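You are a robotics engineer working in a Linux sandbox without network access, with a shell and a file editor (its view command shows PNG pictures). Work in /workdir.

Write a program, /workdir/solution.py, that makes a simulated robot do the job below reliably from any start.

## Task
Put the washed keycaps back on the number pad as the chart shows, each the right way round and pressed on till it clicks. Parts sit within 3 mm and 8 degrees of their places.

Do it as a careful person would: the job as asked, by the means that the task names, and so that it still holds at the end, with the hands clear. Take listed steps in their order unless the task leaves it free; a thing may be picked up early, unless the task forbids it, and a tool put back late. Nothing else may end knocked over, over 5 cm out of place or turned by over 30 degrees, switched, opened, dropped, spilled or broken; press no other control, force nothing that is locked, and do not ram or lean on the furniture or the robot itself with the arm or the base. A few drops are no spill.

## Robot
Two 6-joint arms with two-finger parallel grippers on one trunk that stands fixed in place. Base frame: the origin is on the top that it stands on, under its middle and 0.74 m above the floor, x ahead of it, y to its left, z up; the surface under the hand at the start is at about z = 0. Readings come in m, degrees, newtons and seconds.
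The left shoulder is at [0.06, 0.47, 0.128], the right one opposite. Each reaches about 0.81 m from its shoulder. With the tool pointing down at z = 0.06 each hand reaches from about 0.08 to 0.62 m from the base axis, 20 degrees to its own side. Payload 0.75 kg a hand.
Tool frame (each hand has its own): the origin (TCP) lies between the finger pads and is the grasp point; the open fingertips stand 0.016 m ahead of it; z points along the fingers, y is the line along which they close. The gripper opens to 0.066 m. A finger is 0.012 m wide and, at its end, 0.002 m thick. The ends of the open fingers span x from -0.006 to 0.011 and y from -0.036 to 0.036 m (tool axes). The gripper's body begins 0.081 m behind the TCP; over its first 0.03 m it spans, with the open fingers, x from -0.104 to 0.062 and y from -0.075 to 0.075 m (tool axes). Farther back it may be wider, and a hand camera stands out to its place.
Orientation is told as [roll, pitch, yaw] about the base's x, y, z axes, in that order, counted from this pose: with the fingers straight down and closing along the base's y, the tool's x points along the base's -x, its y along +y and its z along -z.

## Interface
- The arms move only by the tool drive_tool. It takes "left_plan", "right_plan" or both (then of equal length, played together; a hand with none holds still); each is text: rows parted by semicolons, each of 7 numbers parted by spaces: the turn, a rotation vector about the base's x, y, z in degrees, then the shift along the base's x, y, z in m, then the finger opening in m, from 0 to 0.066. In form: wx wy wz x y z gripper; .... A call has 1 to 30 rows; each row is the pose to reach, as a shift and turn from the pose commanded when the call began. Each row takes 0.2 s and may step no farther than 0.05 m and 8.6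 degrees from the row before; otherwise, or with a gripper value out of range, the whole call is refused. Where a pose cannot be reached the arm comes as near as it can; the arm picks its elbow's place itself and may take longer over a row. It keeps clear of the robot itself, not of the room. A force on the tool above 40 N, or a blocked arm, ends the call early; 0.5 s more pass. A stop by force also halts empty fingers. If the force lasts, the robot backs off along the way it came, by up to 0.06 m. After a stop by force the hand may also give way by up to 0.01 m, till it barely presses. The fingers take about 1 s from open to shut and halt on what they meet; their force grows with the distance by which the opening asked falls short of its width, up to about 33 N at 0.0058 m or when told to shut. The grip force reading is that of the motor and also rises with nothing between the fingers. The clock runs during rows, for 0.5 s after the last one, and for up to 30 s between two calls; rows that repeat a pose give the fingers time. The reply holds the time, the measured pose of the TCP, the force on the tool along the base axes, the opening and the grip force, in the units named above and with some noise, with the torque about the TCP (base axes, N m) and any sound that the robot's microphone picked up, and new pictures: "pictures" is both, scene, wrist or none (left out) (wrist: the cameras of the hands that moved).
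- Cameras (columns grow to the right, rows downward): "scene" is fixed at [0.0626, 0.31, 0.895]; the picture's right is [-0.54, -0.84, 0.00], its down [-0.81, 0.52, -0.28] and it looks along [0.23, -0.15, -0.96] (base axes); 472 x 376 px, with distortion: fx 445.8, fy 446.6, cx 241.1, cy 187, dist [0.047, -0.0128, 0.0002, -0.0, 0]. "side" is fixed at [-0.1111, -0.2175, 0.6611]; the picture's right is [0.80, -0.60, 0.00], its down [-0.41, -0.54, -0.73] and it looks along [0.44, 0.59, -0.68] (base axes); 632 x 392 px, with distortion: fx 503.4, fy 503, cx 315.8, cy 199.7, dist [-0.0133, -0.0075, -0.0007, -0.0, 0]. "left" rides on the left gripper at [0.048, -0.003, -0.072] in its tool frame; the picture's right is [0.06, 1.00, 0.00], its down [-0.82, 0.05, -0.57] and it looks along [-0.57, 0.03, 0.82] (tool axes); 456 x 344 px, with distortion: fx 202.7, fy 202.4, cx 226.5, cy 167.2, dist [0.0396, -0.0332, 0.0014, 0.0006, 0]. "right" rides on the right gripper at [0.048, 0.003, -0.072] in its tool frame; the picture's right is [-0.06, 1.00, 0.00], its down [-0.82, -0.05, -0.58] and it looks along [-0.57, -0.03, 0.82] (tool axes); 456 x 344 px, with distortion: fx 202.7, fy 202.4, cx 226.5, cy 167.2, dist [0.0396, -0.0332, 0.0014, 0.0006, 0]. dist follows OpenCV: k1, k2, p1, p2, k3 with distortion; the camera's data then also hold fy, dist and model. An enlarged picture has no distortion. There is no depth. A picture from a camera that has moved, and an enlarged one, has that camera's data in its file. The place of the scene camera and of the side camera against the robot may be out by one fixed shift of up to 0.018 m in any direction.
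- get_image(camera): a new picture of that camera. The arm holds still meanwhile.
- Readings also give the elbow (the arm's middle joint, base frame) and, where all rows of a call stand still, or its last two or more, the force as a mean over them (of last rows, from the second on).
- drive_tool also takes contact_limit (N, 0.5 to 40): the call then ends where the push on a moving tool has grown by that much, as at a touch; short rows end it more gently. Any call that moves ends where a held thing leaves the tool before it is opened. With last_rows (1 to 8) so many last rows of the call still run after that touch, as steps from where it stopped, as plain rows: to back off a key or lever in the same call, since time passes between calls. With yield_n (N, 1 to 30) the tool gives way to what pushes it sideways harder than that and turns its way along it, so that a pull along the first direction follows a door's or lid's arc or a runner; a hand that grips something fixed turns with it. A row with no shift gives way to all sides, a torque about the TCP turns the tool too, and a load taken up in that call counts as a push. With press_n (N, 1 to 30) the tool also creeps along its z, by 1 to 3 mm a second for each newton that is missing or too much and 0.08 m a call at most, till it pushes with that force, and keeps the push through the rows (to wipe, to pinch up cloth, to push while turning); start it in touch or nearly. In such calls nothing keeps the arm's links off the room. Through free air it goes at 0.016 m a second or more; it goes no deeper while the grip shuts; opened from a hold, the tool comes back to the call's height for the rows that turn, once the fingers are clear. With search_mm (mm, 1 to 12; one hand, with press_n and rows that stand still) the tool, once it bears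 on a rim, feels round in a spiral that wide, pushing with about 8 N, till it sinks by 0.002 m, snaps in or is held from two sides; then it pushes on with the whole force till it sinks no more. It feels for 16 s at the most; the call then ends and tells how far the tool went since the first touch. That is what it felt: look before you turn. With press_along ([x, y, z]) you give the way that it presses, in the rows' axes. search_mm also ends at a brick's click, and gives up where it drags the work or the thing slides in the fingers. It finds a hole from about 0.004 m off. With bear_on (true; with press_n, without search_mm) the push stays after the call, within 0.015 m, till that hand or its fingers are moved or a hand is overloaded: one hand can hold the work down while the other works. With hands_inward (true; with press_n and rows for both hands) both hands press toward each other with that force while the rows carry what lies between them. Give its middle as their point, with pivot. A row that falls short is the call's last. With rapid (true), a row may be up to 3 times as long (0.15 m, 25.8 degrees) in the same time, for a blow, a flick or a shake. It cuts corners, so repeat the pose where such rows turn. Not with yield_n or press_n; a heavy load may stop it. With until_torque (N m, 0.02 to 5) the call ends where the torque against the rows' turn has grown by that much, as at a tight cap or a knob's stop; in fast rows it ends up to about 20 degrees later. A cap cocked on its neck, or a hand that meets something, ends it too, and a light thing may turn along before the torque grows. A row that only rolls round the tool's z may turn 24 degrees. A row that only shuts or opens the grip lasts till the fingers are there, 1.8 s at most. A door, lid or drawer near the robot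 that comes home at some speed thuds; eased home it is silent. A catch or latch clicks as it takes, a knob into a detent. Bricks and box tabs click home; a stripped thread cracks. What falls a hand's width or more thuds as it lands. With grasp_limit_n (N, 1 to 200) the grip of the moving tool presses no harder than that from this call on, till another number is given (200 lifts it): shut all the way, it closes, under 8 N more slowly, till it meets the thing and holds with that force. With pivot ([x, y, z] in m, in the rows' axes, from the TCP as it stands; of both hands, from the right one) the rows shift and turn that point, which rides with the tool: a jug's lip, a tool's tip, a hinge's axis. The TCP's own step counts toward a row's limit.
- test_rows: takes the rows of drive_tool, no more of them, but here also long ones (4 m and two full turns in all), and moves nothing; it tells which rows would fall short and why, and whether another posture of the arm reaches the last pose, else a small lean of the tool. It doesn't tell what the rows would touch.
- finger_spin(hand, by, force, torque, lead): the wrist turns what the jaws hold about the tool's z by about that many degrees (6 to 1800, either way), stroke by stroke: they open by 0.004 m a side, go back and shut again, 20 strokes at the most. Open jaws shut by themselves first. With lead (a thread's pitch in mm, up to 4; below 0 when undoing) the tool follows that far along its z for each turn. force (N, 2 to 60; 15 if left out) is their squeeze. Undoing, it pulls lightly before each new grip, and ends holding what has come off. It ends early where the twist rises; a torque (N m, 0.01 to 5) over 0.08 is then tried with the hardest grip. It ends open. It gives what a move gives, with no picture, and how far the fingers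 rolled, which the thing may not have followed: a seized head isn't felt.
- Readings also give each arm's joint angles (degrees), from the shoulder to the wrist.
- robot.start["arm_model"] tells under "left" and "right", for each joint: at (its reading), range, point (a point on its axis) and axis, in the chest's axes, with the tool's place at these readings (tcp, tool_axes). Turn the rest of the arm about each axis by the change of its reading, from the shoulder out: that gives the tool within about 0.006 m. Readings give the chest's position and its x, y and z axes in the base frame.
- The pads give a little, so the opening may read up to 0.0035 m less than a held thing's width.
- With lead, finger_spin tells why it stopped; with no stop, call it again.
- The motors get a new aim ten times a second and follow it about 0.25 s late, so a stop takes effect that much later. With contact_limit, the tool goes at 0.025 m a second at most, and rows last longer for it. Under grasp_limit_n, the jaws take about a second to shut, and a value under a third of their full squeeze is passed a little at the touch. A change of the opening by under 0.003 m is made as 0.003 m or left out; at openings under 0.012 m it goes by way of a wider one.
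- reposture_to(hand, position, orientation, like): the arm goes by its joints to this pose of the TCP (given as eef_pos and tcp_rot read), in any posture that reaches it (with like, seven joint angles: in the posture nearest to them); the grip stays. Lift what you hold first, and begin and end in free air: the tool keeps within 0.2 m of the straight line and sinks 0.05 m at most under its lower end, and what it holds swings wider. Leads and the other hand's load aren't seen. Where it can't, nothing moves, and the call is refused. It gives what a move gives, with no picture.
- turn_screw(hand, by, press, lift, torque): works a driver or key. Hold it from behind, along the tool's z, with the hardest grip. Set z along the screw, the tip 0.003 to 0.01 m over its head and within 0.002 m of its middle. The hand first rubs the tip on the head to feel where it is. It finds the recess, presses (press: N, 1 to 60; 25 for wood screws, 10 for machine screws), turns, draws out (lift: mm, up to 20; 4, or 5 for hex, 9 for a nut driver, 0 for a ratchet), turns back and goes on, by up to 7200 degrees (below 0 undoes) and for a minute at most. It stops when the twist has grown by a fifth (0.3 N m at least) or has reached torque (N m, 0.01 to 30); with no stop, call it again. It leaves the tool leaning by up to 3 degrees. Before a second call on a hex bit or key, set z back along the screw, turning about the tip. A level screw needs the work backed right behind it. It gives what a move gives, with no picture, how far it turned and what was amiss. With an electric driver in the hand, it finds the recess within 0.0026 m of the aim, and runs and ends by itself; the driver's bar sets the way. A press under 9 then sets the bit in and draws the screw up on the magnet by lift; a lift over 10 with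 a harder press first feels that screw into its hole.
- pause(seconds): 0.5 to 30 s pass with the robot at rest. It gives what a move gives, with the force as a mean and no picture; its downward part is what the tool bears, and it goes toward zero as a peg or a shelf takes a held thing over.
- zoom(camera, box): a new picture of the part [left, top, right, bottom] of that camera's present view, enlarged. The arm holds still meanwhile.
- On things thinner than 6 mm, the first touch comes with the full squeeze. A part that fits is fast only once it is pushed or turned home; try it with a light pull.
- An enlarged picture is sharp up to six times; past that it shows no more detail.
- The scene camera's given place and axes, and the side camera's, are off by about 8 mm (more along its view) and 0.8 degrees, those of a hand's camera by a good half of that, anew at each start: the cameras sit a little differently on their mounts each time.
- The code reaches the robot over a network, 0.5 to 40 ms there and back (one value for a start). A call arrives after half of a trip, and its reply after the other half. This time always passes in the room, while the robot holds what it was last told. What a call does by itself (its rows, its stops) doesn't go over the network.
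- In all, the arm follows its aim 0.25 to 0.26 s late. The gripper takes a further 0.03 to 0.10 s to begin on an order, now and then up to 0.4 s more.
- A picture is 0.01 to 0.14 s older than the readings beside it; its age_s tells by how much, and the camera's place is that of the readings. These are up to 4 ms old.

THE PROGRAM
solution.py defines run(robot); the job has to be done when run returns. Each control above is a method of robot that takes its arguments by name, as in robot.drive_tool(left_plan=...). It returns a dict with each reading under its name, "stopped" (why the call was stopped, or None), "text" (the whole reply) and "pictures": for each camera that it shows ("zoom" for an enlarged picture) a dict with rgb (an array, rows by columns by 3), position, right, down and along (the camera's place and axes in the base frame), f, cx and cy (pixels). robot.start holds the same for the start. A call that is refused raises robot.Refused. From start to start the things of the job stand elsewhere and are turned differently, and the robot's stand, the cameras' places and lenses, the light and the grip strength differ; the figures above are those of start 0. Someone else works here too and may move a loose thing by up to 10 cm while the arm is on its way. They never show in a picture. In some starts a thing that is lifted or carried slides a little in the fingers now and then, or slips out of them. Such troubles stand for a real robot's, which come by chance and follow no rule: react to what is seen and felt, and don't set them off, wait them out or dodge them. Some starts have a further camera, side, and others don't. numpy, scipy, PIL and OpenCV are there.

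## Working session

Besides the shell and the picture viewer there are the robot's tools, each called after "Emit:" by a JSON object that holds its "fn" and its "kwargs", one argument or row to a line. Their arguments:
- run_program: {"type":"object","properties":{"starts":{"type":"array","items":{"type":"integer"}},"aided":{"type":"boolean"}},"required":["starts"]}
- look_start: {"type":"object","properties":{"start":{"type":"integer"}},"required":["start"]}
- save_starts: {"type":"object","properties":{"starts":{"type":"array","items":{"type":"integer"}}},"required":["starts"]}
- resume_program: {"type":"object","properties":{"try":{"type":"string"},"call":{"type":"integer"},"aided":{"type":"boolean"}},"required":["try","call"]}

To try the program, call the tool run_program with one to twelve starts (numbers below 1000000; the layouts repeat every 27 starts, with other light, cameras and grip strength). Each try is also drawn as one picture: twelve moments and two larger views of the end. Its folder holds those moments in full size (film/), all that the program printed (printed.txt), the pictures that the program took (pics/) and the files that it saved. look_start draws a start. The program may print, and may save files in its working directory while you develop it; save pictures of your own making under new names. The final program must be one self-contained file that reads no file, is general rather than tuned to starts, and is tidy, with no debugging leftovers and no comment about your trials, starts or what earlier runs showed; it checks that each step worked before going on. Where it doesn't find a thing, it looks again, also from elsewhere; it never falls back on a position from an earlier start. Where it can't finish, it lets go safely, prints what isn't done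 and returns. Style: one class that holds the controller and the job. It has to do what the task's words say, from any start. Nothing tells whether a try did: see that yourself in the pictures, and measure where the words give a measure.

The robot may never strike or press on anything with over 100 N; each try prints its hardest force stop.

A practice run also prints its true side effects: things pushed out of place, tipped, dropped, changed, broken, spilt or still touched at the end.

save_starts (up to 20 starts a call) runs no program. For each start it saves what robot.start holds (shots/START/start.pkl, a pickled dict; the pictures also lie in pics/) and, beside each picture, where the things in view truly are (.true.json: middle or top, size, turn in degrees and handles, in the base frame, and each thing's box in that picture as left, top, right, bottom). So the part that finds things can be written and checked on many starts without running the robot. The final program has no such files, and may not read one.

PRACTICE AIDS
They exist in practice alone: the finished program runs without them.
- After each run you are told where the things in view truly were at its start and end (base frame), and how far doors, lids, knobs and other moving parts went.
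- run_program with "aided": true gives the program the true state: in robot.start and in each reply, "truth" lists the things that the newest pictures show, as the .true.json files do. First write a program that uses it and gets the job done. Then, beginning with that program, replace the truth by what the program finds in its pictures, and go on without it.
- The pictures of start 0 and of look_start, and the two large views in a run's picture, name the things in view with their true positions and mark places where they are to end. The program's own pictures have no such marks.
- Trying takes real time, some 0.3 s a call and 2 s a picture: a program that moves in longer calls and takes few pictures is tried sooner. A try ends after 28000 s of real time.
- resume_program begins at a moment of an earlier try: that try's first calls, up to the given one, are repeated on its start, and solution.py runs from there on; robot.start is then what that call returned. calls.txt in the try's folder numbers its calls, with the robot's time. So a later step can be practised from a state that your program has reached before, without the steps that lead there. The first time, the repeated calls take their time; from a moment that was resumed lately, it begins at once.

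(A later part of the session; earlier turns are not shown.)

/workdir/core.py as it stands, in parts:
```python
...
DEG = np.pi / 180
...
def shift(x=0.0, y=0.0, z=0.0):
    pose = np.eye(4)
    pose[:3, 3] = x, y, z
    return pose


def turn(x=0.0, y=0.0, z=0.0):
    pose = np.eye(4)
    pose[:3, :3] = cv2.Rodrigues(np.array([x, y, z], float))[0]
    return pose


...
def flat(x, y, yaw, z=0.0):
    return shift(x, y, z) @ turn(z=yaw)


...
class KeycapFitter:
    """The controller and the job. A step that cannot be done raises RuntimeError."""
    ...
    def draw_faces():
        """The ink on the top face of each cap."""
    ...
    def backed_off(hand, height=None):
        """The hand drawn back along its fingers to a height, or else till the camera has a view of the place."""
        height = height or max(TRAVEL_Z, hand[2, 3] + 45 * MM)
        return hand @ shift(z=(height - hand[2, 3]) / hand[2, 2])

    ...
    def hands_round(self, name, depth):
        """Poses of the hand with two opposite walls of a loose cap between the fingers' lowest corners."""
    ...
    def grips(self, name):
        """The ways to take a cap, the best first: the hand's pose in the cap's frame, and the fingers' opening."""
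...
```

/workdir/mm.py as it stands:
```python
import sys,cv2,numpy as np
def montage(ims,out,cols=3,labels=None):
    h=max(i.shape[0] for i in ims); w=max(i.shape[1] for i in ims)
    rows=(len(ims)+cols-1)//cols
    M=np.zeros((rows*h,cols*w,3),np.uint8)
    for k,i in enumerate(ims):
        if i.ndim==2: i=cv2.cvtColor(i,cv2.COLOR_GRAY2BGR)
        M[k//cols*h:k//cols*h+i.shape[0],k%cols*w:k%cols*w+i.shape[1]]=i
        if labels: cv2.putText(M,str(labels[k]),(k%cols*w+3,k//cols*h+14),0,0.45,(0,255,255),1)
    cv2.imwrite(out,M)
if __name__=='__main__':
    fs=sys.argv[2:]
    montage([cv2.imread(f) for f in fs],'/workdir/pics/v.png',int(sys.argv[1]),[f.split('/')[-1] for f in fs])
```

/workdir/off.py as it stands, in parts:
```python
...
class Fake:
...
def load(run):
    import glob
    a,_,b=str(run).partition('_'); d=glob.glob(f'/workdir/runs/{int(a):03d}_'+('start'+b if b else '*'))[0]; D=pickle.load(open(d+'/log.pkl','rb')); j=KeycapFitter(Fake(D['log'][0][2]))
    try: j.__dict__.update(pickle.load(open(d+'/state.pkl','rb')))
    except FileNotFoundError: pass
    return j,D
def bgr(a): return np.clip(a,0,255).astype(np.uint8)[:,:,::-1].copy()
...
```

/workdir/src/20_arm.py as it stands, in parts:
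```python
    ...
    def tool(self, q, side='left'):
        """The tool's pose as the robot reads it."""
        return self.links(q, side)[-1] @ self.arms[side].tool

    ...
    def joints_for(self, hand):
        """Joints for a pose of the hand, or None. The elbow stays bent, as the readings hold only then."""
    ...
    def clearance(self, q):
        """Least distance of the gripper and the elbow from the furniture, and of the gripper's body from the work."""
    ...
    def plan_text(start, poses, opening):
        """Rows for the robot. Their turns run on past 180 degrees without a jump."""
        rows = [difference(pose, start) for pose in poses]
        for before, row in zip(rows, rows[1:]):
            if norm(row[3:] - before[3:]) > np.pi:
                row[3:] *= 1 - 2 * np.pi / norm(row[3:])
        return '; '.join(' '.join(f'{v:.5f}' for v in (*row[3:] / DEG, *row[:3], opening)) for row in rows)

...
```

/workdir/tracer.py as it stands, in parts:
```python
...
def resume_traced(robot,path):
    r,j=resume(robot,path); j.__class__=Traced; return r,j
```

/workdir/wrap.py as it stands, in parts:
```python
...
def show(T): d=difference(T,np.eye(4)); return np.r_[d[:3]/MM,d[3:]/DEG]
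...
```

```bash
cd /workdir && cat tr.sh odd.sh; ls runs/040_start27/*.pkl | head -40 | tr '\n' ' '; grep -n "" runs/040_start27/trace.txt | awk -F'#' '{print}' | grep -n "two" | head -40 | cut -c1-220
```

```text
sed 's/TROUBLE.*\(RuntimeError\|Refused\)/TROUBLE/; s/array//g; s/  */ /g; s/; the commanded pose.*//' /workdir/runs/$1/trace.txt
for r in "$@"; do echo "== $r"; sh /workdir/tr.sh $r | uniq -f3 | sed "s,.*out of reach.*,SHORT," | uniq -c | sed "s,^ *1 ,," | grep -v "picked\| held \[\|slip True\|press True" | cut -c1-${W:-200} | head -${N:-40}; done
runs/040_start27/log.pkl runs/040_start27/state1031.pkl runs/040_start27/state1263.pkl runs/040_start27/state1289.pkl runs/040_start27/state1390.pkl runs/040_start27/state140.pkl runs/040_start27/state1621.pkl runs/040_start27/state176.pkl runs/040_start27/state1873.pkl runs/040_start27/state199.pkl runs/040_start27/state2094.pkl runs/040_start27/state2118.pkl runs/040_start27/state2128.pkl runs/040_start27/state2156.pkl runs/040_start27/state2181.pkl runs/040_start27/state2215.pkl runs/040_start27/state224.pkl runs/040_start27/state2451.pkl runs/040_start27/state247.pkl runs/040_start27/state2711.pkl runs/040_start27/state273.pkl runs/040_start27/state2935.pkl runs/040_start27/state298.pkl runs/040_start27/state3160.pkl runs/040_start27/state321.pkl runs/040_start27/state337.pkl runs/040_start27/state3413.pkl runs/040_start27/state3647.pkl runs/040_start27/state3886.pkl runs/040_start27/state394.pkl runs/040_start27/state3997.pkl runs/040_start27/state418.pkl runs/040_start27/state4232.pkl runs/040_start27/state4322.pkl runs/040_start27/state442.pkl runs/040_start27/state4552.pkl runs/040_start27/state465.pkl runs/040_start27/state4651.pkl runs/040_start27/state488.pkl runs/040_start27/state499.pkl 60:60:#497 593s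 two picked 0.0:(0.1 0.8 -0.1)2N 0.0:(0.3 1.1 0.3)2N | w 0.0143 held [ 0.1  0.  -3.6  0.   9.9  0.1] 0 d4.5
62:62:#499 595s two TROUBLE stopped in row 6 (left hand): the held thing left the tool; the comman TRUE [165   5   6] -150 180
63:63:#500 596s two SEARCH from [193.  84.  62.] TRUE [165   5   6] -150 180
64:64:#507 602s two OUTLINE suspects 1 0.97 [164   6   6] t180 0.44 [188  19   8] t100
65:65:#522 616s two OUTLINE examine 5 0.85 [164   6   5] t179 0.55 [164   6  11] t12
66:66:#522 616s two FOUND True [164.   6.  -1.] True TRUE [165   5   6] -150 180
67:67:#522 616s two TROUBLE the arm cannot get at it TRUE [165   5   6] -150 180
68:68:#522 616s two SEARCH from [164.   6.   6.] TRUE [165   5   6] -150 180
69:69:#525 621s two OUTLINE suspects 1 0.94 [164   6   6] t180 0.62 [175  14   8] t100
70:70:#528 623s two OUTLINE suspects 1 0.77 [164   6   6] t180 0.57 [ 43 -15   8] t100
71:71:#549 638s two OUTLINE suspects 1 0.77 [386 -13   6] t180 0.48 [392 -31   8] t100
72:72:#564 652s two OUTLINE suspects 1 0.78 [389 -14   6] t180 0.64 [392 -45   8] t100
73:73:#605 694s two OUTLINE examine 4 0.56 [389 -14   6] t149
74:74:#605 694s two FOUND True [392. -13.   1.] True TRUE [165   5   6] -150 180
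75:75:#605 694s two TROUBLE the arm cannot get at it TRUE [165   5   6] -150 180
76:76:#605 694s two SEARCH from [389. -14.   6.] TRUE [165   5   6] -150 180
77:77:#608 698s two OUTLINE suspects 1 0.78 [386 -14   6] t180 0.54 [335 -85   8] t100
78:78:#617 704s two OUTLINE suspects 1 0.76 [386 -17   6] t180 0.75 [ 318 -126    8] t100
79:79:#625 710s two OUTLINE suspects 1 0.84 [164   6   6] t180 0.69 [177  15   8] t100
80:80:#636 721s two OUTLINE suspects 1 0.96 [164   6   6] t180 0.65 [175  17   8] t100
81:81:#716 819s two OUTLINE examine 3 0.31 [ 326 -117    5] t111 0.28 [ 309 -117   17] t96
82:82:#725 826s two OUTLINE examine 3 0.53 [ 329 -117   11] t129 0.33 [ 323 -109   19] t85
83:83:#737 837s two OUTLINE examine 4 0.72 [165   5   5] t163 0.48 [175  15   4] t95
84:84:#737 837s two FOUND True [166.   4.  -0.] True TRUE [165   5   6] -150 180
85:85:#737 837s two TROUBLE the arm cannot get at it TRUE [165   5   6] -150 180
86:86:#737 837s two SEARCH from [177.  15.   8.] TRUE [165   5   6] -150 180
87:87:#740 842s two OUTLINE suspects 1 0.94 [164   6   6] t180 0.64 [175  14   8] t100
88:88:#745 856s two OUTLINE suspects 1 0.96 [164   6   6] t180 0.56 [187  18   8] t100
89:89:#778 883s two OUTLINE suspects 1 0.81 [388 -14   6] t180 0.60 [391 -45   8] t100
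90:90:#779 883s two OUTLINE suspects 1 0.78 [388 -13   6] t180 0.55 [392 -41   8] t100
91:91:#820 928s two OUTLINE examine 1 0.68 [ 325 -124   15] t45 0.67 [ 328 -127    8] t138
92:92:#823 930s two OUTLINE examine 1 0.73 [ 328 -126   10] t117
93:93:#835 940s two OUTLINE examine 4 0.88 [164   6   5] t177 0.61 [164   7   8] t14
94:94:#835 940s two FOUND True [164.   6.  -1.] True TRUE [165   5   6] -150 180
95:95:#835 940s two TROUBLE the arm cannot get at it TRUE [165   5   6] -150 180
96:96:#835 940s two SEARCH from [175.  14.   8.] TRUE [165   5   6] -150 180
97:97:#838 945s two OUTLINE suspects 1 0.97 [164   6   6] t180 0.51 [197 -15   6] t180
98:98:#915 1029s two OUTLINE examine 0
99:99:#915 1029s two OUTLINE examine 0
100:100:#915 1029s two OUTLINE examine 0
```

```bash
cd /workdir && ls runs/040_start27/state5*.pkl; cat > e1.py <<'E'
import pickle,sys
from wrap import *
from off import Fake
def st(d,n):
    j=KeycapFitter.__new__(KeycapFitter); j.__dict__.update(pickle.load(open(f'/workdir/runs/{d}/state{n}.pkl','rb'))); j.faces=j.draw_faces(); j.robot=Fake(None); return j
if __name__=='__main__':
    j=st('040_start27',499)
    print(j.chart_x,j.wall_y,j.neighbour_y)
    cap=flat(.164,.006,-150*DEG)@turn(x=np.pi)
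    j.loose['two']=cap; j.fallen.add('two')
    print(len(j.grips('two')))
    j.neighbour_y=-0.03
    print(len(j.grips('two')))
E
python3 e1.py; cat wrap.py | cut -c1-220
```

```text
runs/040_start27/state522.pkl
0.44948140843533735 0.555 0.010637966483682468
0
78
import sys,time,pickle; sys.path.insert(0,'/workdir')
from core import *
import core
np.set_printoptions(suppress=True,linewidth=200,precision=2)
class Spy:
    def __init__(s,r): s.r=r; s.start=r.start; s.Refused=r.Refused; s.log=[('start',{},r.start)]; s.t={}; s.base=set(r.start)
    def __getattr__(s,n):
        def f(**k):
            t=time.time(); x=getattr(s.r,n)(**k); a=s.t.setdefault(n,[0,0]); a[0]+=1; a[1]+=time.time()-t
            s.log.append((n,k,x))
            ex={a:b for a,b in x.items() if a not in s.base and 'allow' not in a and 'mean' not in a and a!='truth' and b!='snap' and not a.startswith('stop')}
            if n not in('zoom','test_rows') and (ex or x['stopped']): print('   #%d'%(len(s.log)-1),x.get('time'),str(x['stopped'])[:75],str(ex)[:300],file=open('trace.txt','a'))
            return x
        return f
    def save(s,**k): print(s.t); pickle.dump(dict(log=s.log,**k),open('log.pkl','wb'))
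def show(T): d=difference(T,np.eye(4)); return np.r_[d[:3]/MM,d[3:]/DEG]
def state(j): return {k:v for k,v in j.__dict__.items() if k!='robot'}
def truth(j): return {t['name'].replace(' keycap',''):t for t in j.reply.get('truth',[])}
def resume(robot,path):
    r=Spy(robot); j=KeycapFitter.__new__(KeycapFitter); j.__dict__.update(pickle.load(open(path,'rb'))); j.robot=r
    j.faces=j.draw_faces(); r.base|=set(j.reply)
    return r,j
```

View /workdir/runs/040_start27/film.png

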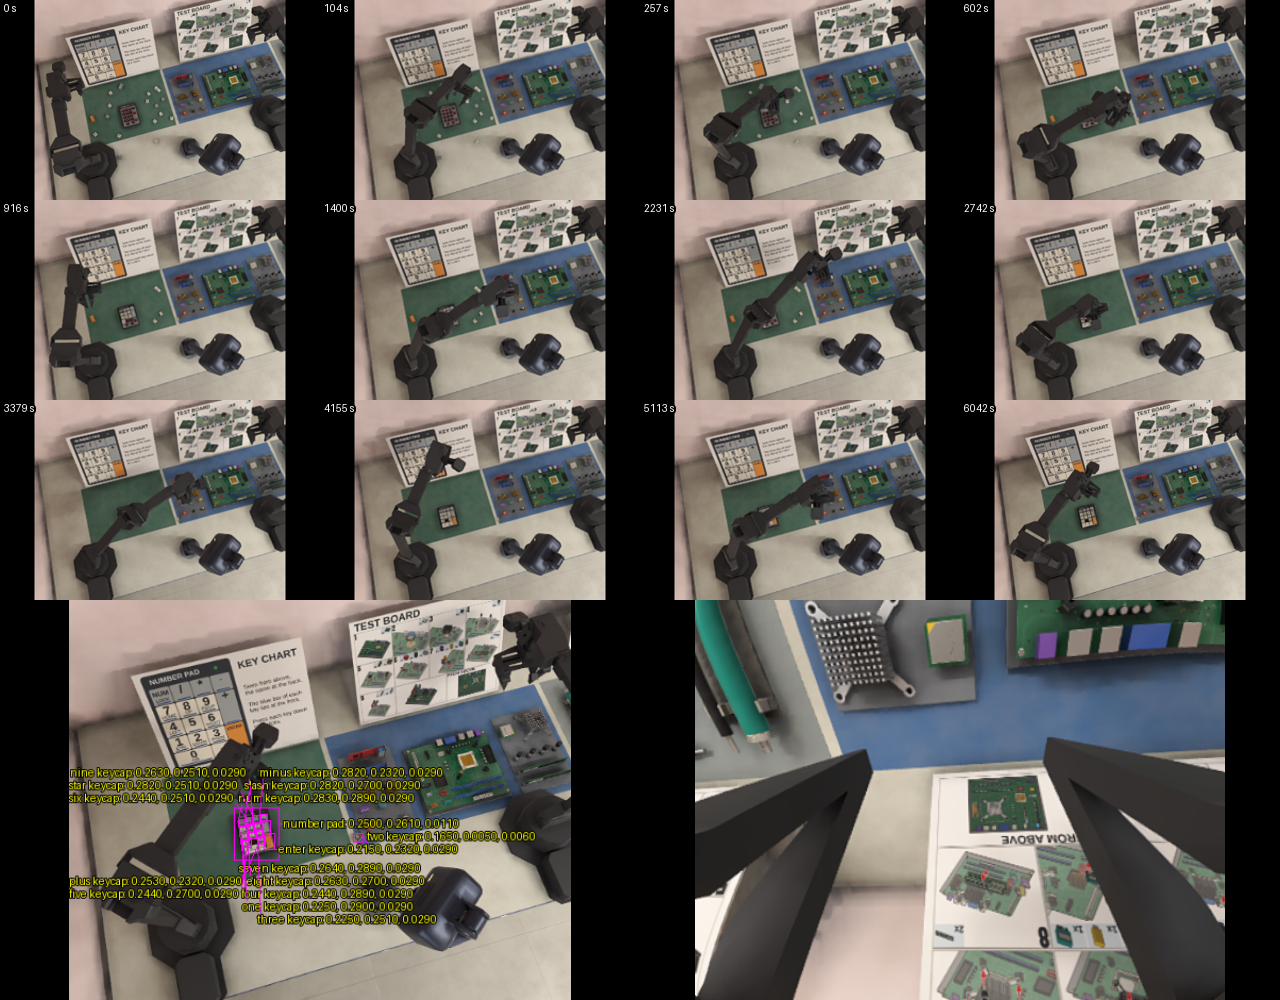

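```bash
cd /workdir && cat vv.py && python3 vv.py 40_27 3 1 503,523
```

```text
import sys
from off import *
import glob
a,_,b=sys.argv[1].partition('_'); d=glob.glob(f'/workdir/runs/{int(a):03d}_'+('start'+b if b else '*'))[0]
D=pickle.load(open(d+'/log.pkl','rb'))
V=D['V']; lab=[v[0] if isinstance(v,tuple) else i for i,v in enumerate(V)]; V=[v[1] if isinstance(v,tuple) else v for v in V]
cols=int(sys.argv[2]) if len(sys.argv)>2 else 3
s=float(sys.argv[3]) if len(sys.argv)>3 else 1
sl=eval('slice(%s)'%sys.argv[4]) if len(sys.argv)>4 else slice(None)
montage([cv2.resize(bgr(v.rgb),None,fx=s,fy=s,interpolation=cv2.INTER_AREA) for v in V[sl]],'pics/v.png',cols,lab[sl])
```

View /workdir/pics/v.png

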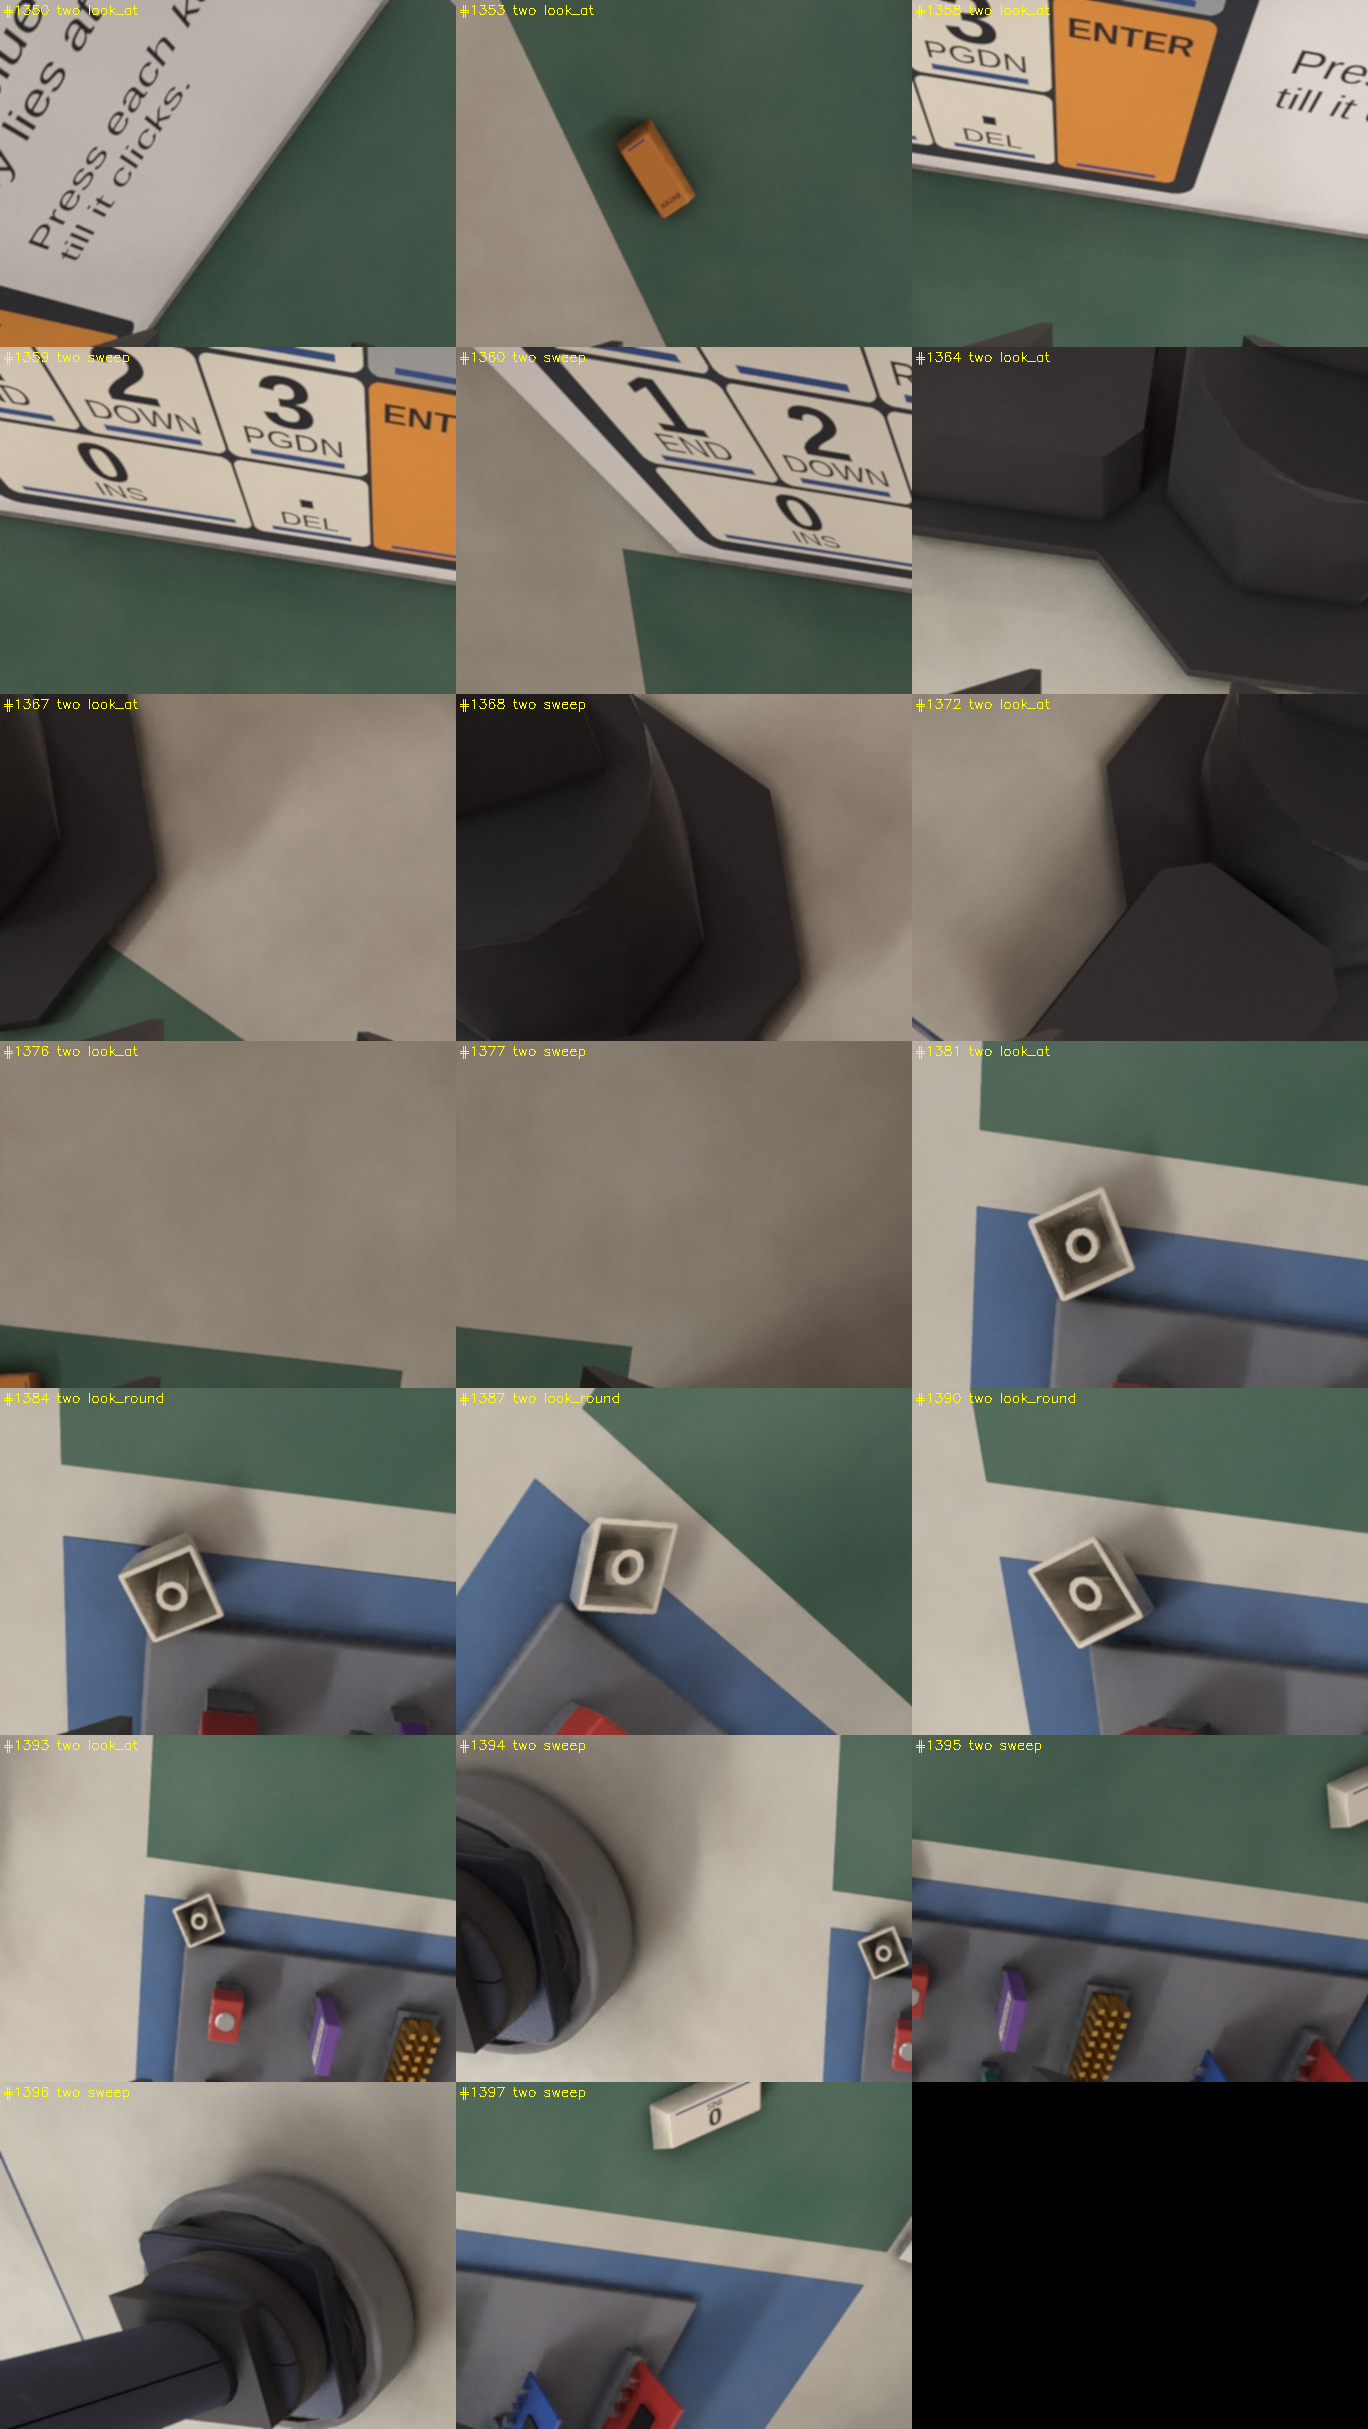

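```bash
cd /workdir && sh tr.sh 040_start15 | head -20 | cut -c1-200; ls runs/040_start15/state1*.pkl | head -20 | tr '\n' ' '; cat > vc.py <<'E'
import sys,glob
from off import *
a,_,b=sys.argv[1].partition('_'); d=glob.glob(f'/workdir/runs/{int(a):03d}_'+('start'+b if b else '*'))[0]
D=pickle.load(open(d+'/log.pkl','rb'))
cols=int(sys.argv[2]); s=float(sys.argv[3]); lo,hi=map(int,sys.argv[4].split(','))
V=[(l,v) for l,v in D['V'] if lo<=int(l.split()[0][1:])<=hi]
montage([cv2.resize(bgr(v.rgb),None,fx=s,fy=s,interpolation=cv2.INTER_AREA) for l,v in V],'pics/v.png',cols,[l for l,v in V])
E
python3 vc.py 40_15 3 0.9 125,150; python3 -c "
from e1 import *
j=st('040_start27',499); print(j.arm.limits/DEG); print(j.arm.points); print(j.arm.zero/DEG)"
```

```text
#54 59s None calibrated True [297.2 252.4 -90.6]
#101 88s None 17 found
#104 92s num TROUBLE it is no longer where it was seen TRUE [127 414 6] -178 0
#104 92s num SEARCH from [187. 446. 12.] TRUE [127 414 6] -178 0
#108 94s num FOUND True [116. 414. 12.] False TRUE [117 409 6] -178 0
#108 94s num TROUBLE the arm cannot get at it TRUE [117 409 6] -178 0
#108 94s num SEARCH from [116. 414. 12.] TRUE [117 409 6] -178 0
#111 97s num FOUND True [116. 414. 12.] False TRUE [117 409 6] -178 0
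#111 97s num TROUBLE the arm cannot get at it TRUE [117 409 6] -178 0
#111 97s num SEARCH from [116. 414. 12.] TRUE [117 409 6] -178 0
#112 97s num FOUND True [117. 414. 12.] False TRUE [117 409 6] -178 0
#112 97s num TROUBLE the arm cannot get at it TRUE [117 409 6] -178 0
#112 97s num SEARCH from [117. 414. 12.] TRUE [117 409 6] -178 0
#113 97s num FOUND True [117. 414. 12.] False TRUE [117 409 6] -178 0
#113 97s num TROUBLE the arm cannot get at it TRUE [117 409 6] -178 0
#113 97s num SEARCH from [117. 414. 12.] TRUE [117 409 6] -178 0
#114 97s num FOUND True [117. 414. 12.] False TRUE [117 409 6] -178 0
#114 97s num TROUBLE the arm cannot get at it TRUE [117 409 6] -178 0
#114 97s num SEARCH from [117. 414. 12.] TRUE [117 409 6] -178 0
#115 97s num FOUND True [117. 414. 12.] False TRUE [117 409 6] -178 0
runs/040_start15/state101.pkl runs/040_start15/state104.pkl runs/040_start15/state108.pkl runs/040_start15/state111.pkl runs/040_start15/state112.pkl runs/040_start15/state113.pkl runs/040_start15/state114.pkl runs/040_start15/state115.pkl runs/040_start15/state116.pkl runs/040_start15/state117.pkl runs/040_start15/state118.pkl runs/040_start15/state119.pkl runs/040_start15/state120.pkl runs/040_start15/state147.pkl runs/040_start15/state173.pkl [[-175.  175.]
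 [-104.   70.]
 [   2.  178.]
 [-175.  175.]
 [-105.  126.]
 [-175.  175.]]
[[0.06 0.47 0.08]
 [0.06 0.47 0.13]
 [0.04 0.47 0.43]
 [0.24 0.47 0.44]
 [0.34 0.47 0.44]
 [0.34 0.47 0.33]]
[  0.32 -14.67 103.85  -0.12  91.58   0.24]
```

View /workdir/pics/v.png

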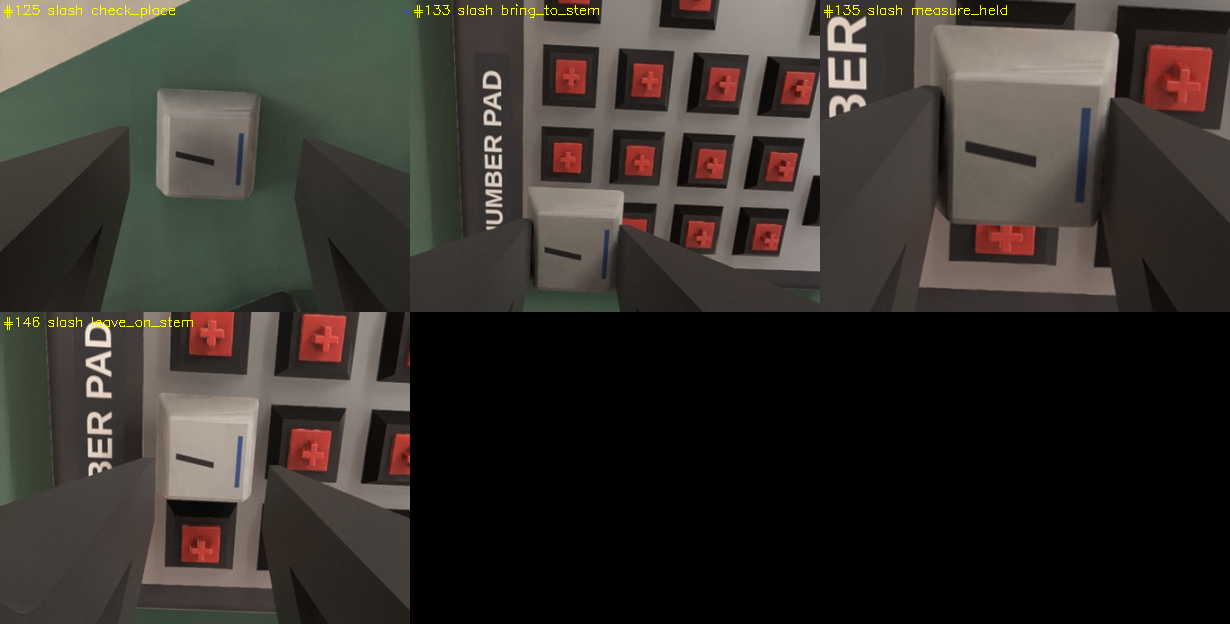

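```bash
cd /workdir && python3 vc.py 40_15 3 0.9 102,112
```

```text
(no output)
```

View /workdir/pics/v.png

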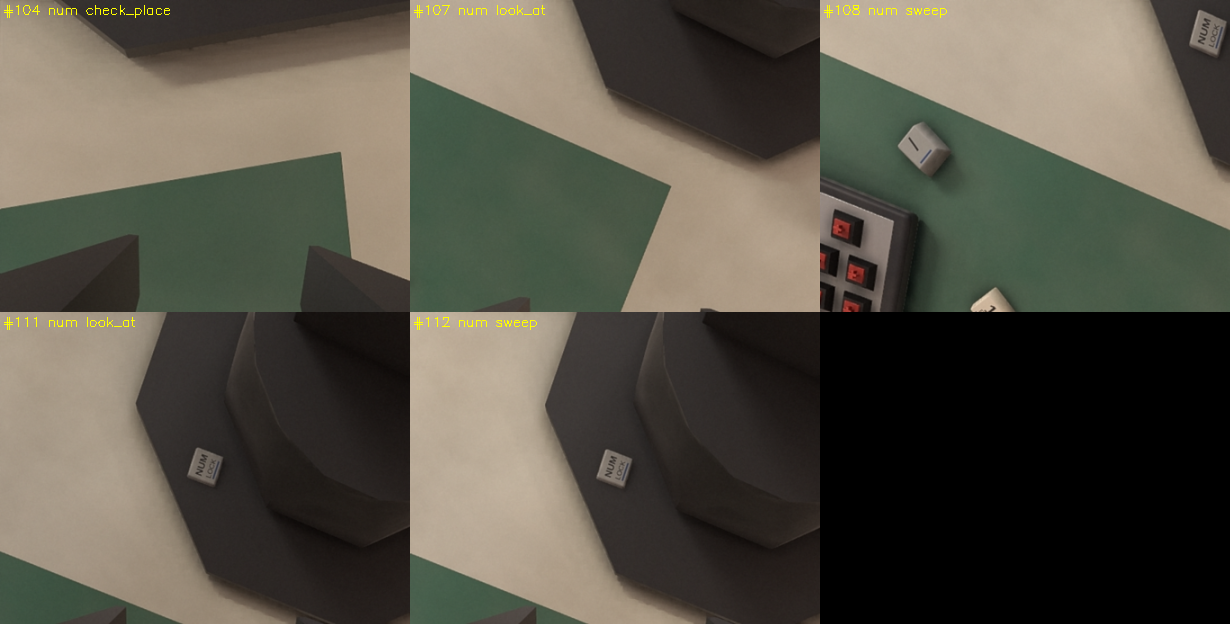

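```bash
cd /workdir && sed -n 106,110p runs/040_start15/calls.txt | cut -c1-100; cat > solution.py <<'E'
import sys; sys.path.insert(0,'/workdir')
from tracer import *
def run(robot):
    r,j=resume_traced(robot,'/workdir/runs/040_start15/state108.pkl')
    cap=j.loose['num']; sh=j.arm.points[1]+j.errors[6:9]
    print('r',norm(cap[:2,3]-sh[:2]), show(cap), sh)
    out=np.arctan2(*(cap[:2,3]-sh[:2])[::-1])
    def test(hand):
        qs=[j.joints_for(p) for p in (j.backed_off(hand),hand)]
        if any(q is None for q in qs): return 'noIK'
        corners=[j.aim]+qs
        rows=[a+(b-a)*s for a,b in zip(corners,corners[1:]) for s in np.linspace(0,1,16)[1:]]
        t=robot.test_rows(left_plan=j.plan_text(j.tool(j.aim),map(j.tool,rows),0.022))['text']
        return 'c%.0f '%(j.clearance(qs[1])/MM)+('ok' if 'fall short' not in t else t[:150])
    for i,hand in enumerate(j.hands_round('num',GRIP_DEPTH)):
        print(i//9,(i%9-4)*10,test(hand))
    for yaw in (0,180):
        for lean in (0,15,30,45,60):
            hand=shift(*cap[:3,3])@turn(z=out)@turn(y=lean*DEG)@turn(z=yaw*DEG+8*DEG)@DOWN
            print('radial',yaw,lean,test(hand))
E
```

```text
106 94.5 s drive_tool
107 94.5 s zoom
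108 94.7 s zoom
109 95.0 s test_rows
110 96.7 s drive_tool
```

Emit:
{"fn": "resume_program", "kwargs": {
  "try": "040_start15",
  "call": 108,
  "aided": true
}}

```text
start 15: the program crashed; ended at 95 s after 0 calls; force stops 0; side effects: none; picture: runs/041_start15/film.png
truly, at the start (base frame, m): number pad middle [0.305, 0.25, 0.011], turned -90.0 degrees; num keycap middle [0.186, 0.444, 0.006], turned 168.0 degrees; slash keycap middle [0.212, 0.294, 0.006], turned 153.0 degrees; star keycap middle [0.415, 0.135, 0.006], turned -33.0 degrees; minus keycap middle [0.159, 0.196, 0.006], turned -60.0 degrees; seven keycap middle [0.225, 0.143, 0.006], turned 163.0 degrees; eight keycap middle [0.314, 0.434, 0.006], turned -141.0 degrees; nine keycap middle [0.138, 0.245, 0.006], turned -39.0 degrees; plus keycap middle [0.43, 0.246, 0.006], turned 20.0 degrees; four keycap middle [0.377, 0.518, 0.006], turned -11.0 degrees; five keycap middle [0.404, 0.183, 0.006], turned 103.0 degrees; six keycap middle [0.345, 0.137, 0.006], turned -71.0 degrees; one keycap middle [0.277, 0.343, 0.006], turned 55.0 degrees; two keycap middle [0.119, 0.159, 0.006], turned -14.0 degrees; three keycap middle [0.209, 0.194, 0.006], turned -122.0 degrees; enter keycap middle [0.401, 0.449, 0.006], turned 135.0 degrees
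truly, at the end (base frame, m): number pad middle [0.305, 0.25, 0.011], turned -90.0 degrees; num keycap middle [0.117, 0.41, 0.006], turned -178.0 degrees; slash keycap middle [0.212, 0.294, 0.006], turned 153.0 degrees; star keycap middle [0.415, 0.135, 0.006], turned -33.0 degrees; minus keycap middle [0.159, 0.196, 0.006], turned -60.0 degrees; seven keycap middle [0.225, 0.143, 0.006], turned 163.0 degrees; eight keycap middle [0.314, 0.434, 0.006], turned -141.0 degrees; nine keycap middle [0.138, 0.245, 0.006], turned -39.0 degrees; plus keycap middle [0.43, 0.246, 0.006], turned 20.0 degrees; four keycap middle [0.377, 0.518, 0.006], turned -11.0 degrees; five keycap middle [0.404, 0.183, 0.006], turned 103.0 degrees; six keycap middle [0.345, 0.137, 0.006], turned -71.0 degrees; one keycap middle [0.277, 0.343, 0.006], turned 55.0 degrees; two keycap middle [0.119, 0.159, 0.006], turned -14.0 degrees; three keycap middle [0.209, 0.194, 0.006], turned -122.0 degrees; enter keycap middle [0.401, 0.449, 0.006], turned 135.0 degrees
Traceback (most recent call last):
  File "solution.py", line 5, in run
    cap=j.loose['num']; sh=j.arm.points[1]+j.errors[6:9]
        ~~~~~~~^^^^^^^
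KeyError: 'num'
```

```bash
cd /workdir && sed -i "s/^    cap=j.loose\['num'\]/    j.find('num'); cap=j.loose['num']/" solution.py
```

```text
(no output)
```

Emit:
{"fn": "resume_program", "kwargs": {
  "try": "040_start15",
  "call": 108,
  "aided": true
}}

```text
start 15: the program ran to its end; ended at 97 s after 47 calls; force stops 0; side effects: none; picture: runs/042_start15/film.png
truly, at the start (base frame, m): number pad middle [0.305, 0.25, 0.011], turned -90.0 degrees; num keycap middle [0.186, 0.444, 0.006], turned 168.0 degrees; slash keycap middle [0.212, 0.294, 0.006], turned 153.0 degrees; star keycap middle [0.415, 0.135, 0.006], turned -33.0 degrees; minus keycap middle [0.159, 0.196, 0.006], turned -60.0 degrees; seven keycap middle [0.225, 0.143, 0.006], turned 163.0 degrees; eight keycap middle [0.314, 0.434, 0.006], turned -141.0 degrees; nine keycap middle [0.138, 0.245, 0.006], turned -39.0 degrees; plus keycap middle [0.43, 0.246, 0.006], turned 20.0 degrees; four keycap middle [0.377, 0.518, 0.006], turned -11.0 degrees; five keycap middle [0.404, 0.183, 0.006], turned 103.0 degrees; six keycap middle [0.345, 0.137, 0.006], turned -71.0 degrees; one keycap middle [0.277, 0.343, 0.006], turned 55.0 degrees; two keycap middle [0.119, 0.159, 0.006], turned -14.0 degrees; three keycap middle [0.209, 0.194, 0.006], turned -122.0 degrees; enter keycap middle [0.401, 0.449, 0.006], turned 135.0 degrees
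truly, at the end (base frame, m): number pad middle [0.305, 0.25, 0.011], turned -90.0 degrees; num keycap middle [0.117, 0.41, 0.006], turned -178.0 degrees; slash keycap middle [0.212, 0.294, 0.006], turned 153.0 degrees; star keycap middle [0.415, 0.135, 0.006], turned -33.0 degrees; minus keycap middle [0.159, 0.196, 0.006], turned -60.0 degrees; seven keycap middle [0.225, 0.143, 0.006], turned 163.0 degrees; eight keycap middle [0.314, 0.434, 0.006], turned -141.0 degrees; nine keycap middle [0.138, 0.245, 0.006], turned -39.0 degrees; plus keycap middle [0.43, 0.246, 0.006], turned 20.0 degrees; four keycap middle [0.377, 0.518, 0.006], turned -11.0 degrees; five keycap middle [0.404, 0.183, 0.006], turned 103.0 degrees; six keycap middle [0.345, 0.137, 0.006], turned -71.0 degrees; one keycap middle [0.277, 0.343, 0.006], turned 55.0 degrees; two keycap middle [0.119, 0.159, 0.006], turned -14.0 degrees; three keycap middle [0.209, 0.194, 0.006], turned -122.0 degrees; enter keycap middle [0.401, 0.449, 0.006], turned 135.0 degrees
y; short
3 0 c-108 left hand would fall short: row 14, 15, 16, 17, 18, 19, 20, 21, 22, 23, 24, 25, 26, 27, 28, 29, 30 (row 14: the arm would meet the robot's body; short
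3 10 c-47 left hand would fall short: row 12, 13, 14, 15, 16, 17, 18, 19, 20, 21, 22, 23, 24, 25, 26, 27, 28, 29, 30 (row 12: the arm would meet the robot's bod
3 20 c-28 left hand would fall short: row 12, 13, 14, 15, 16, 17, 18, 19, 20, 21, 22, 23, 24, 25, 26, 27, 28, 29, 30 (row 12: the arm would meet the robot's bod
3 30 c-29 left hand would fall short: row 11, 12, 13, 14, 15, 16, 17, 18, 19, 20, 21, 22, 23, 24, 25, 26, 27, 28, 29, 30 (row 11: the arm would meet the robot's
3 40 c-30 left hand would fall short: row 11, 12, 13, 14, 15, 16, 17, 18, 19, 20, 21, 22, 23, 24, 25, 26, 27, 28, 29, 30 (row 11: the arm would meet the robot's
radial 0 0 c-108 left hand would fall short: row 14, 15, 16, 17, 18, 19, 20, 21, 22, 23, 24, 25, 26, 27, 28, 29, 30 (row 14: the arm would meet the robot's body; short
radial 0 15 c-49 left hand would fall short: row 14, 15, 16, 17, 18, 19, 20, 21, 22, 23, 24, 25, 26, 27, 28, 29, 30 (row 14: the arm would meet the robot's body; short
radial 0 30 c-2 left hand would fall short: row 14, 15, 16, 17, 18, 19, 20, 21, 22, 23, 24, 25, 26, 27, 28, 29, 30 (row 14: the arm would meet the robot's body; short
radial 0 45 c-7 left hand would fall short: row 19, 20, 21, 22, 23, 24, 25, 26, 27, 28, 29, 30 (row 19: the arm would meet the robot's body; short by 0.005 m and 0.0 
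radial 0 60 c-46 left hand would fall short: row 25, 26, 27, 28, 29, 30 (row 25: the arm would meet the robot's body; short by 0.008 m and 0.0 degrees; no clear postur
radial 180 0 c-117 left hand would fall short: row 14, 15, 16, 17, 18, 19, 20, 21, 22, 23, 24, 25, 26, 27, 28, 29, 30 (row 14: the arm would meet the robot's body; short
radial 180 15 c-57 left hand would fall short: row 14, 15, 16, 17, 18, 19, 20, 21, 22, 23, 24, 25, 26, 27, 28, 29, 30 (row 14: the arm would meet the robot's body; short
radial 180 30 c-14 left hand would fall short: row 14, 15, 16, 17, 18, 19, 20, 21, 22, 23, 24, 25, 26, 27, 28, 29, 30 (row 14: the arm would meet the robot's body; short
radial 180 45 c2 left hand would fall short: row 19, 20, 21, 22, 23, 24, 25, 26, 27, 28, 29, 30 (row 19: the arm would meet the robot's body; short by 0.003 m and 0.0 
radial 180 60 c-16 left hand would fall short: row 24, 25, 26, 27, 28, 29, 30 (row 24: the arm would meet the robot's body; short by 0.003 m and 0.0 degrees; no clear po
```

```bash
cd /workdir && cut -c1-60 runs/042_start15/printed.txt | sed 's/left hand would fall short: //' | head -40 | paste - - - ; python3 - <<'E'
import pickle,numpy as np
L=pickle.load(open('/workdir/layouts.pkl','rb'))
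print(type(L), len(L)); k=list(L)[0] if isinstance(L,dict) else 0; print(str(L[k])[:400])
E
```

```text
r 0.08532706007705962 [ 116.61  414.11   11.8    -0.     -0.	0 -40 c-11 row 14, 15, 16, 17, 1	0 -30 c-18 row 14, 15, 16, 17, 1
0 -20 c-18 row 14, 15, 16, 17, 1	0 -10 c-55 row 14, 15, 16, 17, 1	0 0 c-116 row 14, 15, 16, 17, 18
0 10 c-169 row 13, 14, 15, 16, 1	0 20 c-161 row 12, 13, 14, 15, 1	0 30 c-97 row 11, 12, 13, 14, 15
0 40 c-28 row 11, 12, 13, 14, 15	1 -40 c-29 row 11, 12, 13, 14, 1	1 -30 c-29 row 11, 12, 13, 14, 1
1 -20 c-26 row 12, 13, 14, 15, 1	1 -10 c-68 row 13, 14, 15, 16, 1	1 0 c-110 row 14, 15, 16, 17, 18
1 10 c-90 row 14, 15, 16, 17, 18	1 20 c-48 row 13, 14, 15, 16, 17	1 30 c-11 row 14, 15, 16, 17, 18
1 40 c-10 row 15, 16, 17, 18, 19	2 -40 c-38 row 11, 12, 13, 14, 1	2 -30 c-111 row 11, 12, 13, 14, 
2 -20 c-166 row 12, 13, 14, 15, 	2 -10 c-163 row 13, 14, 15, 16, 	2 0 c-103 row 14, 15, 16, 17, 18
2 10 c-46 row 14, 15, 16, 17, 18	2 20 c-12 row 14, 15, 16, 17, 18	2 30 c-12 row 13, 14, 15, 16, 17
2 40 c-11 row 14, 15, 16, 17, 18	3 -40 noIK	3 -30 noIK
3 -20 c-57 row 14, 15, 16, 17, 1	3 -10 c-96 row 14, 15, 16, 17, 1	3 0 c-108 row 14, 15, 16, 17, 18
3 10 c-47 row 12, 13, 14, 15, 16	3 20 c-28 row 12, 13, 14, 15, 16	3 30 c-29 row 11, 12, 13, 14, 15
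3 40 c-30 row 11, 12, 13, 14, 15	radial 0 0 c-108 row 14, 15, 16,	radial 0 15 c-49 row 14, 15, 16,
radial 0 30 c-2 row 14, 15, 16, 		
<class 'dict'> 27
{'number pad': {'name': 'number pad', 'centre': [0.255, 0.25, 0.011], 'size': [0.094, 0.124, 0.021], 'yaw': -90.0, 'tilt': 0, 'foot_top_z': [0.0, 0.021], 'box': [45, -61, 139, 6]}, 'num': {'name': 'num keycap', 'centre': [0.054, 0.346, 0.006], 'size': [0.018, 0.018, 0.012], 'yaw': -109.0, 'tilt': 0, 'foot_top_z': [0.0, 0.012]}, 'slash': {'name': 'slash keycap', 'centre': [0.283, 0.365, 0.006], 'si
```

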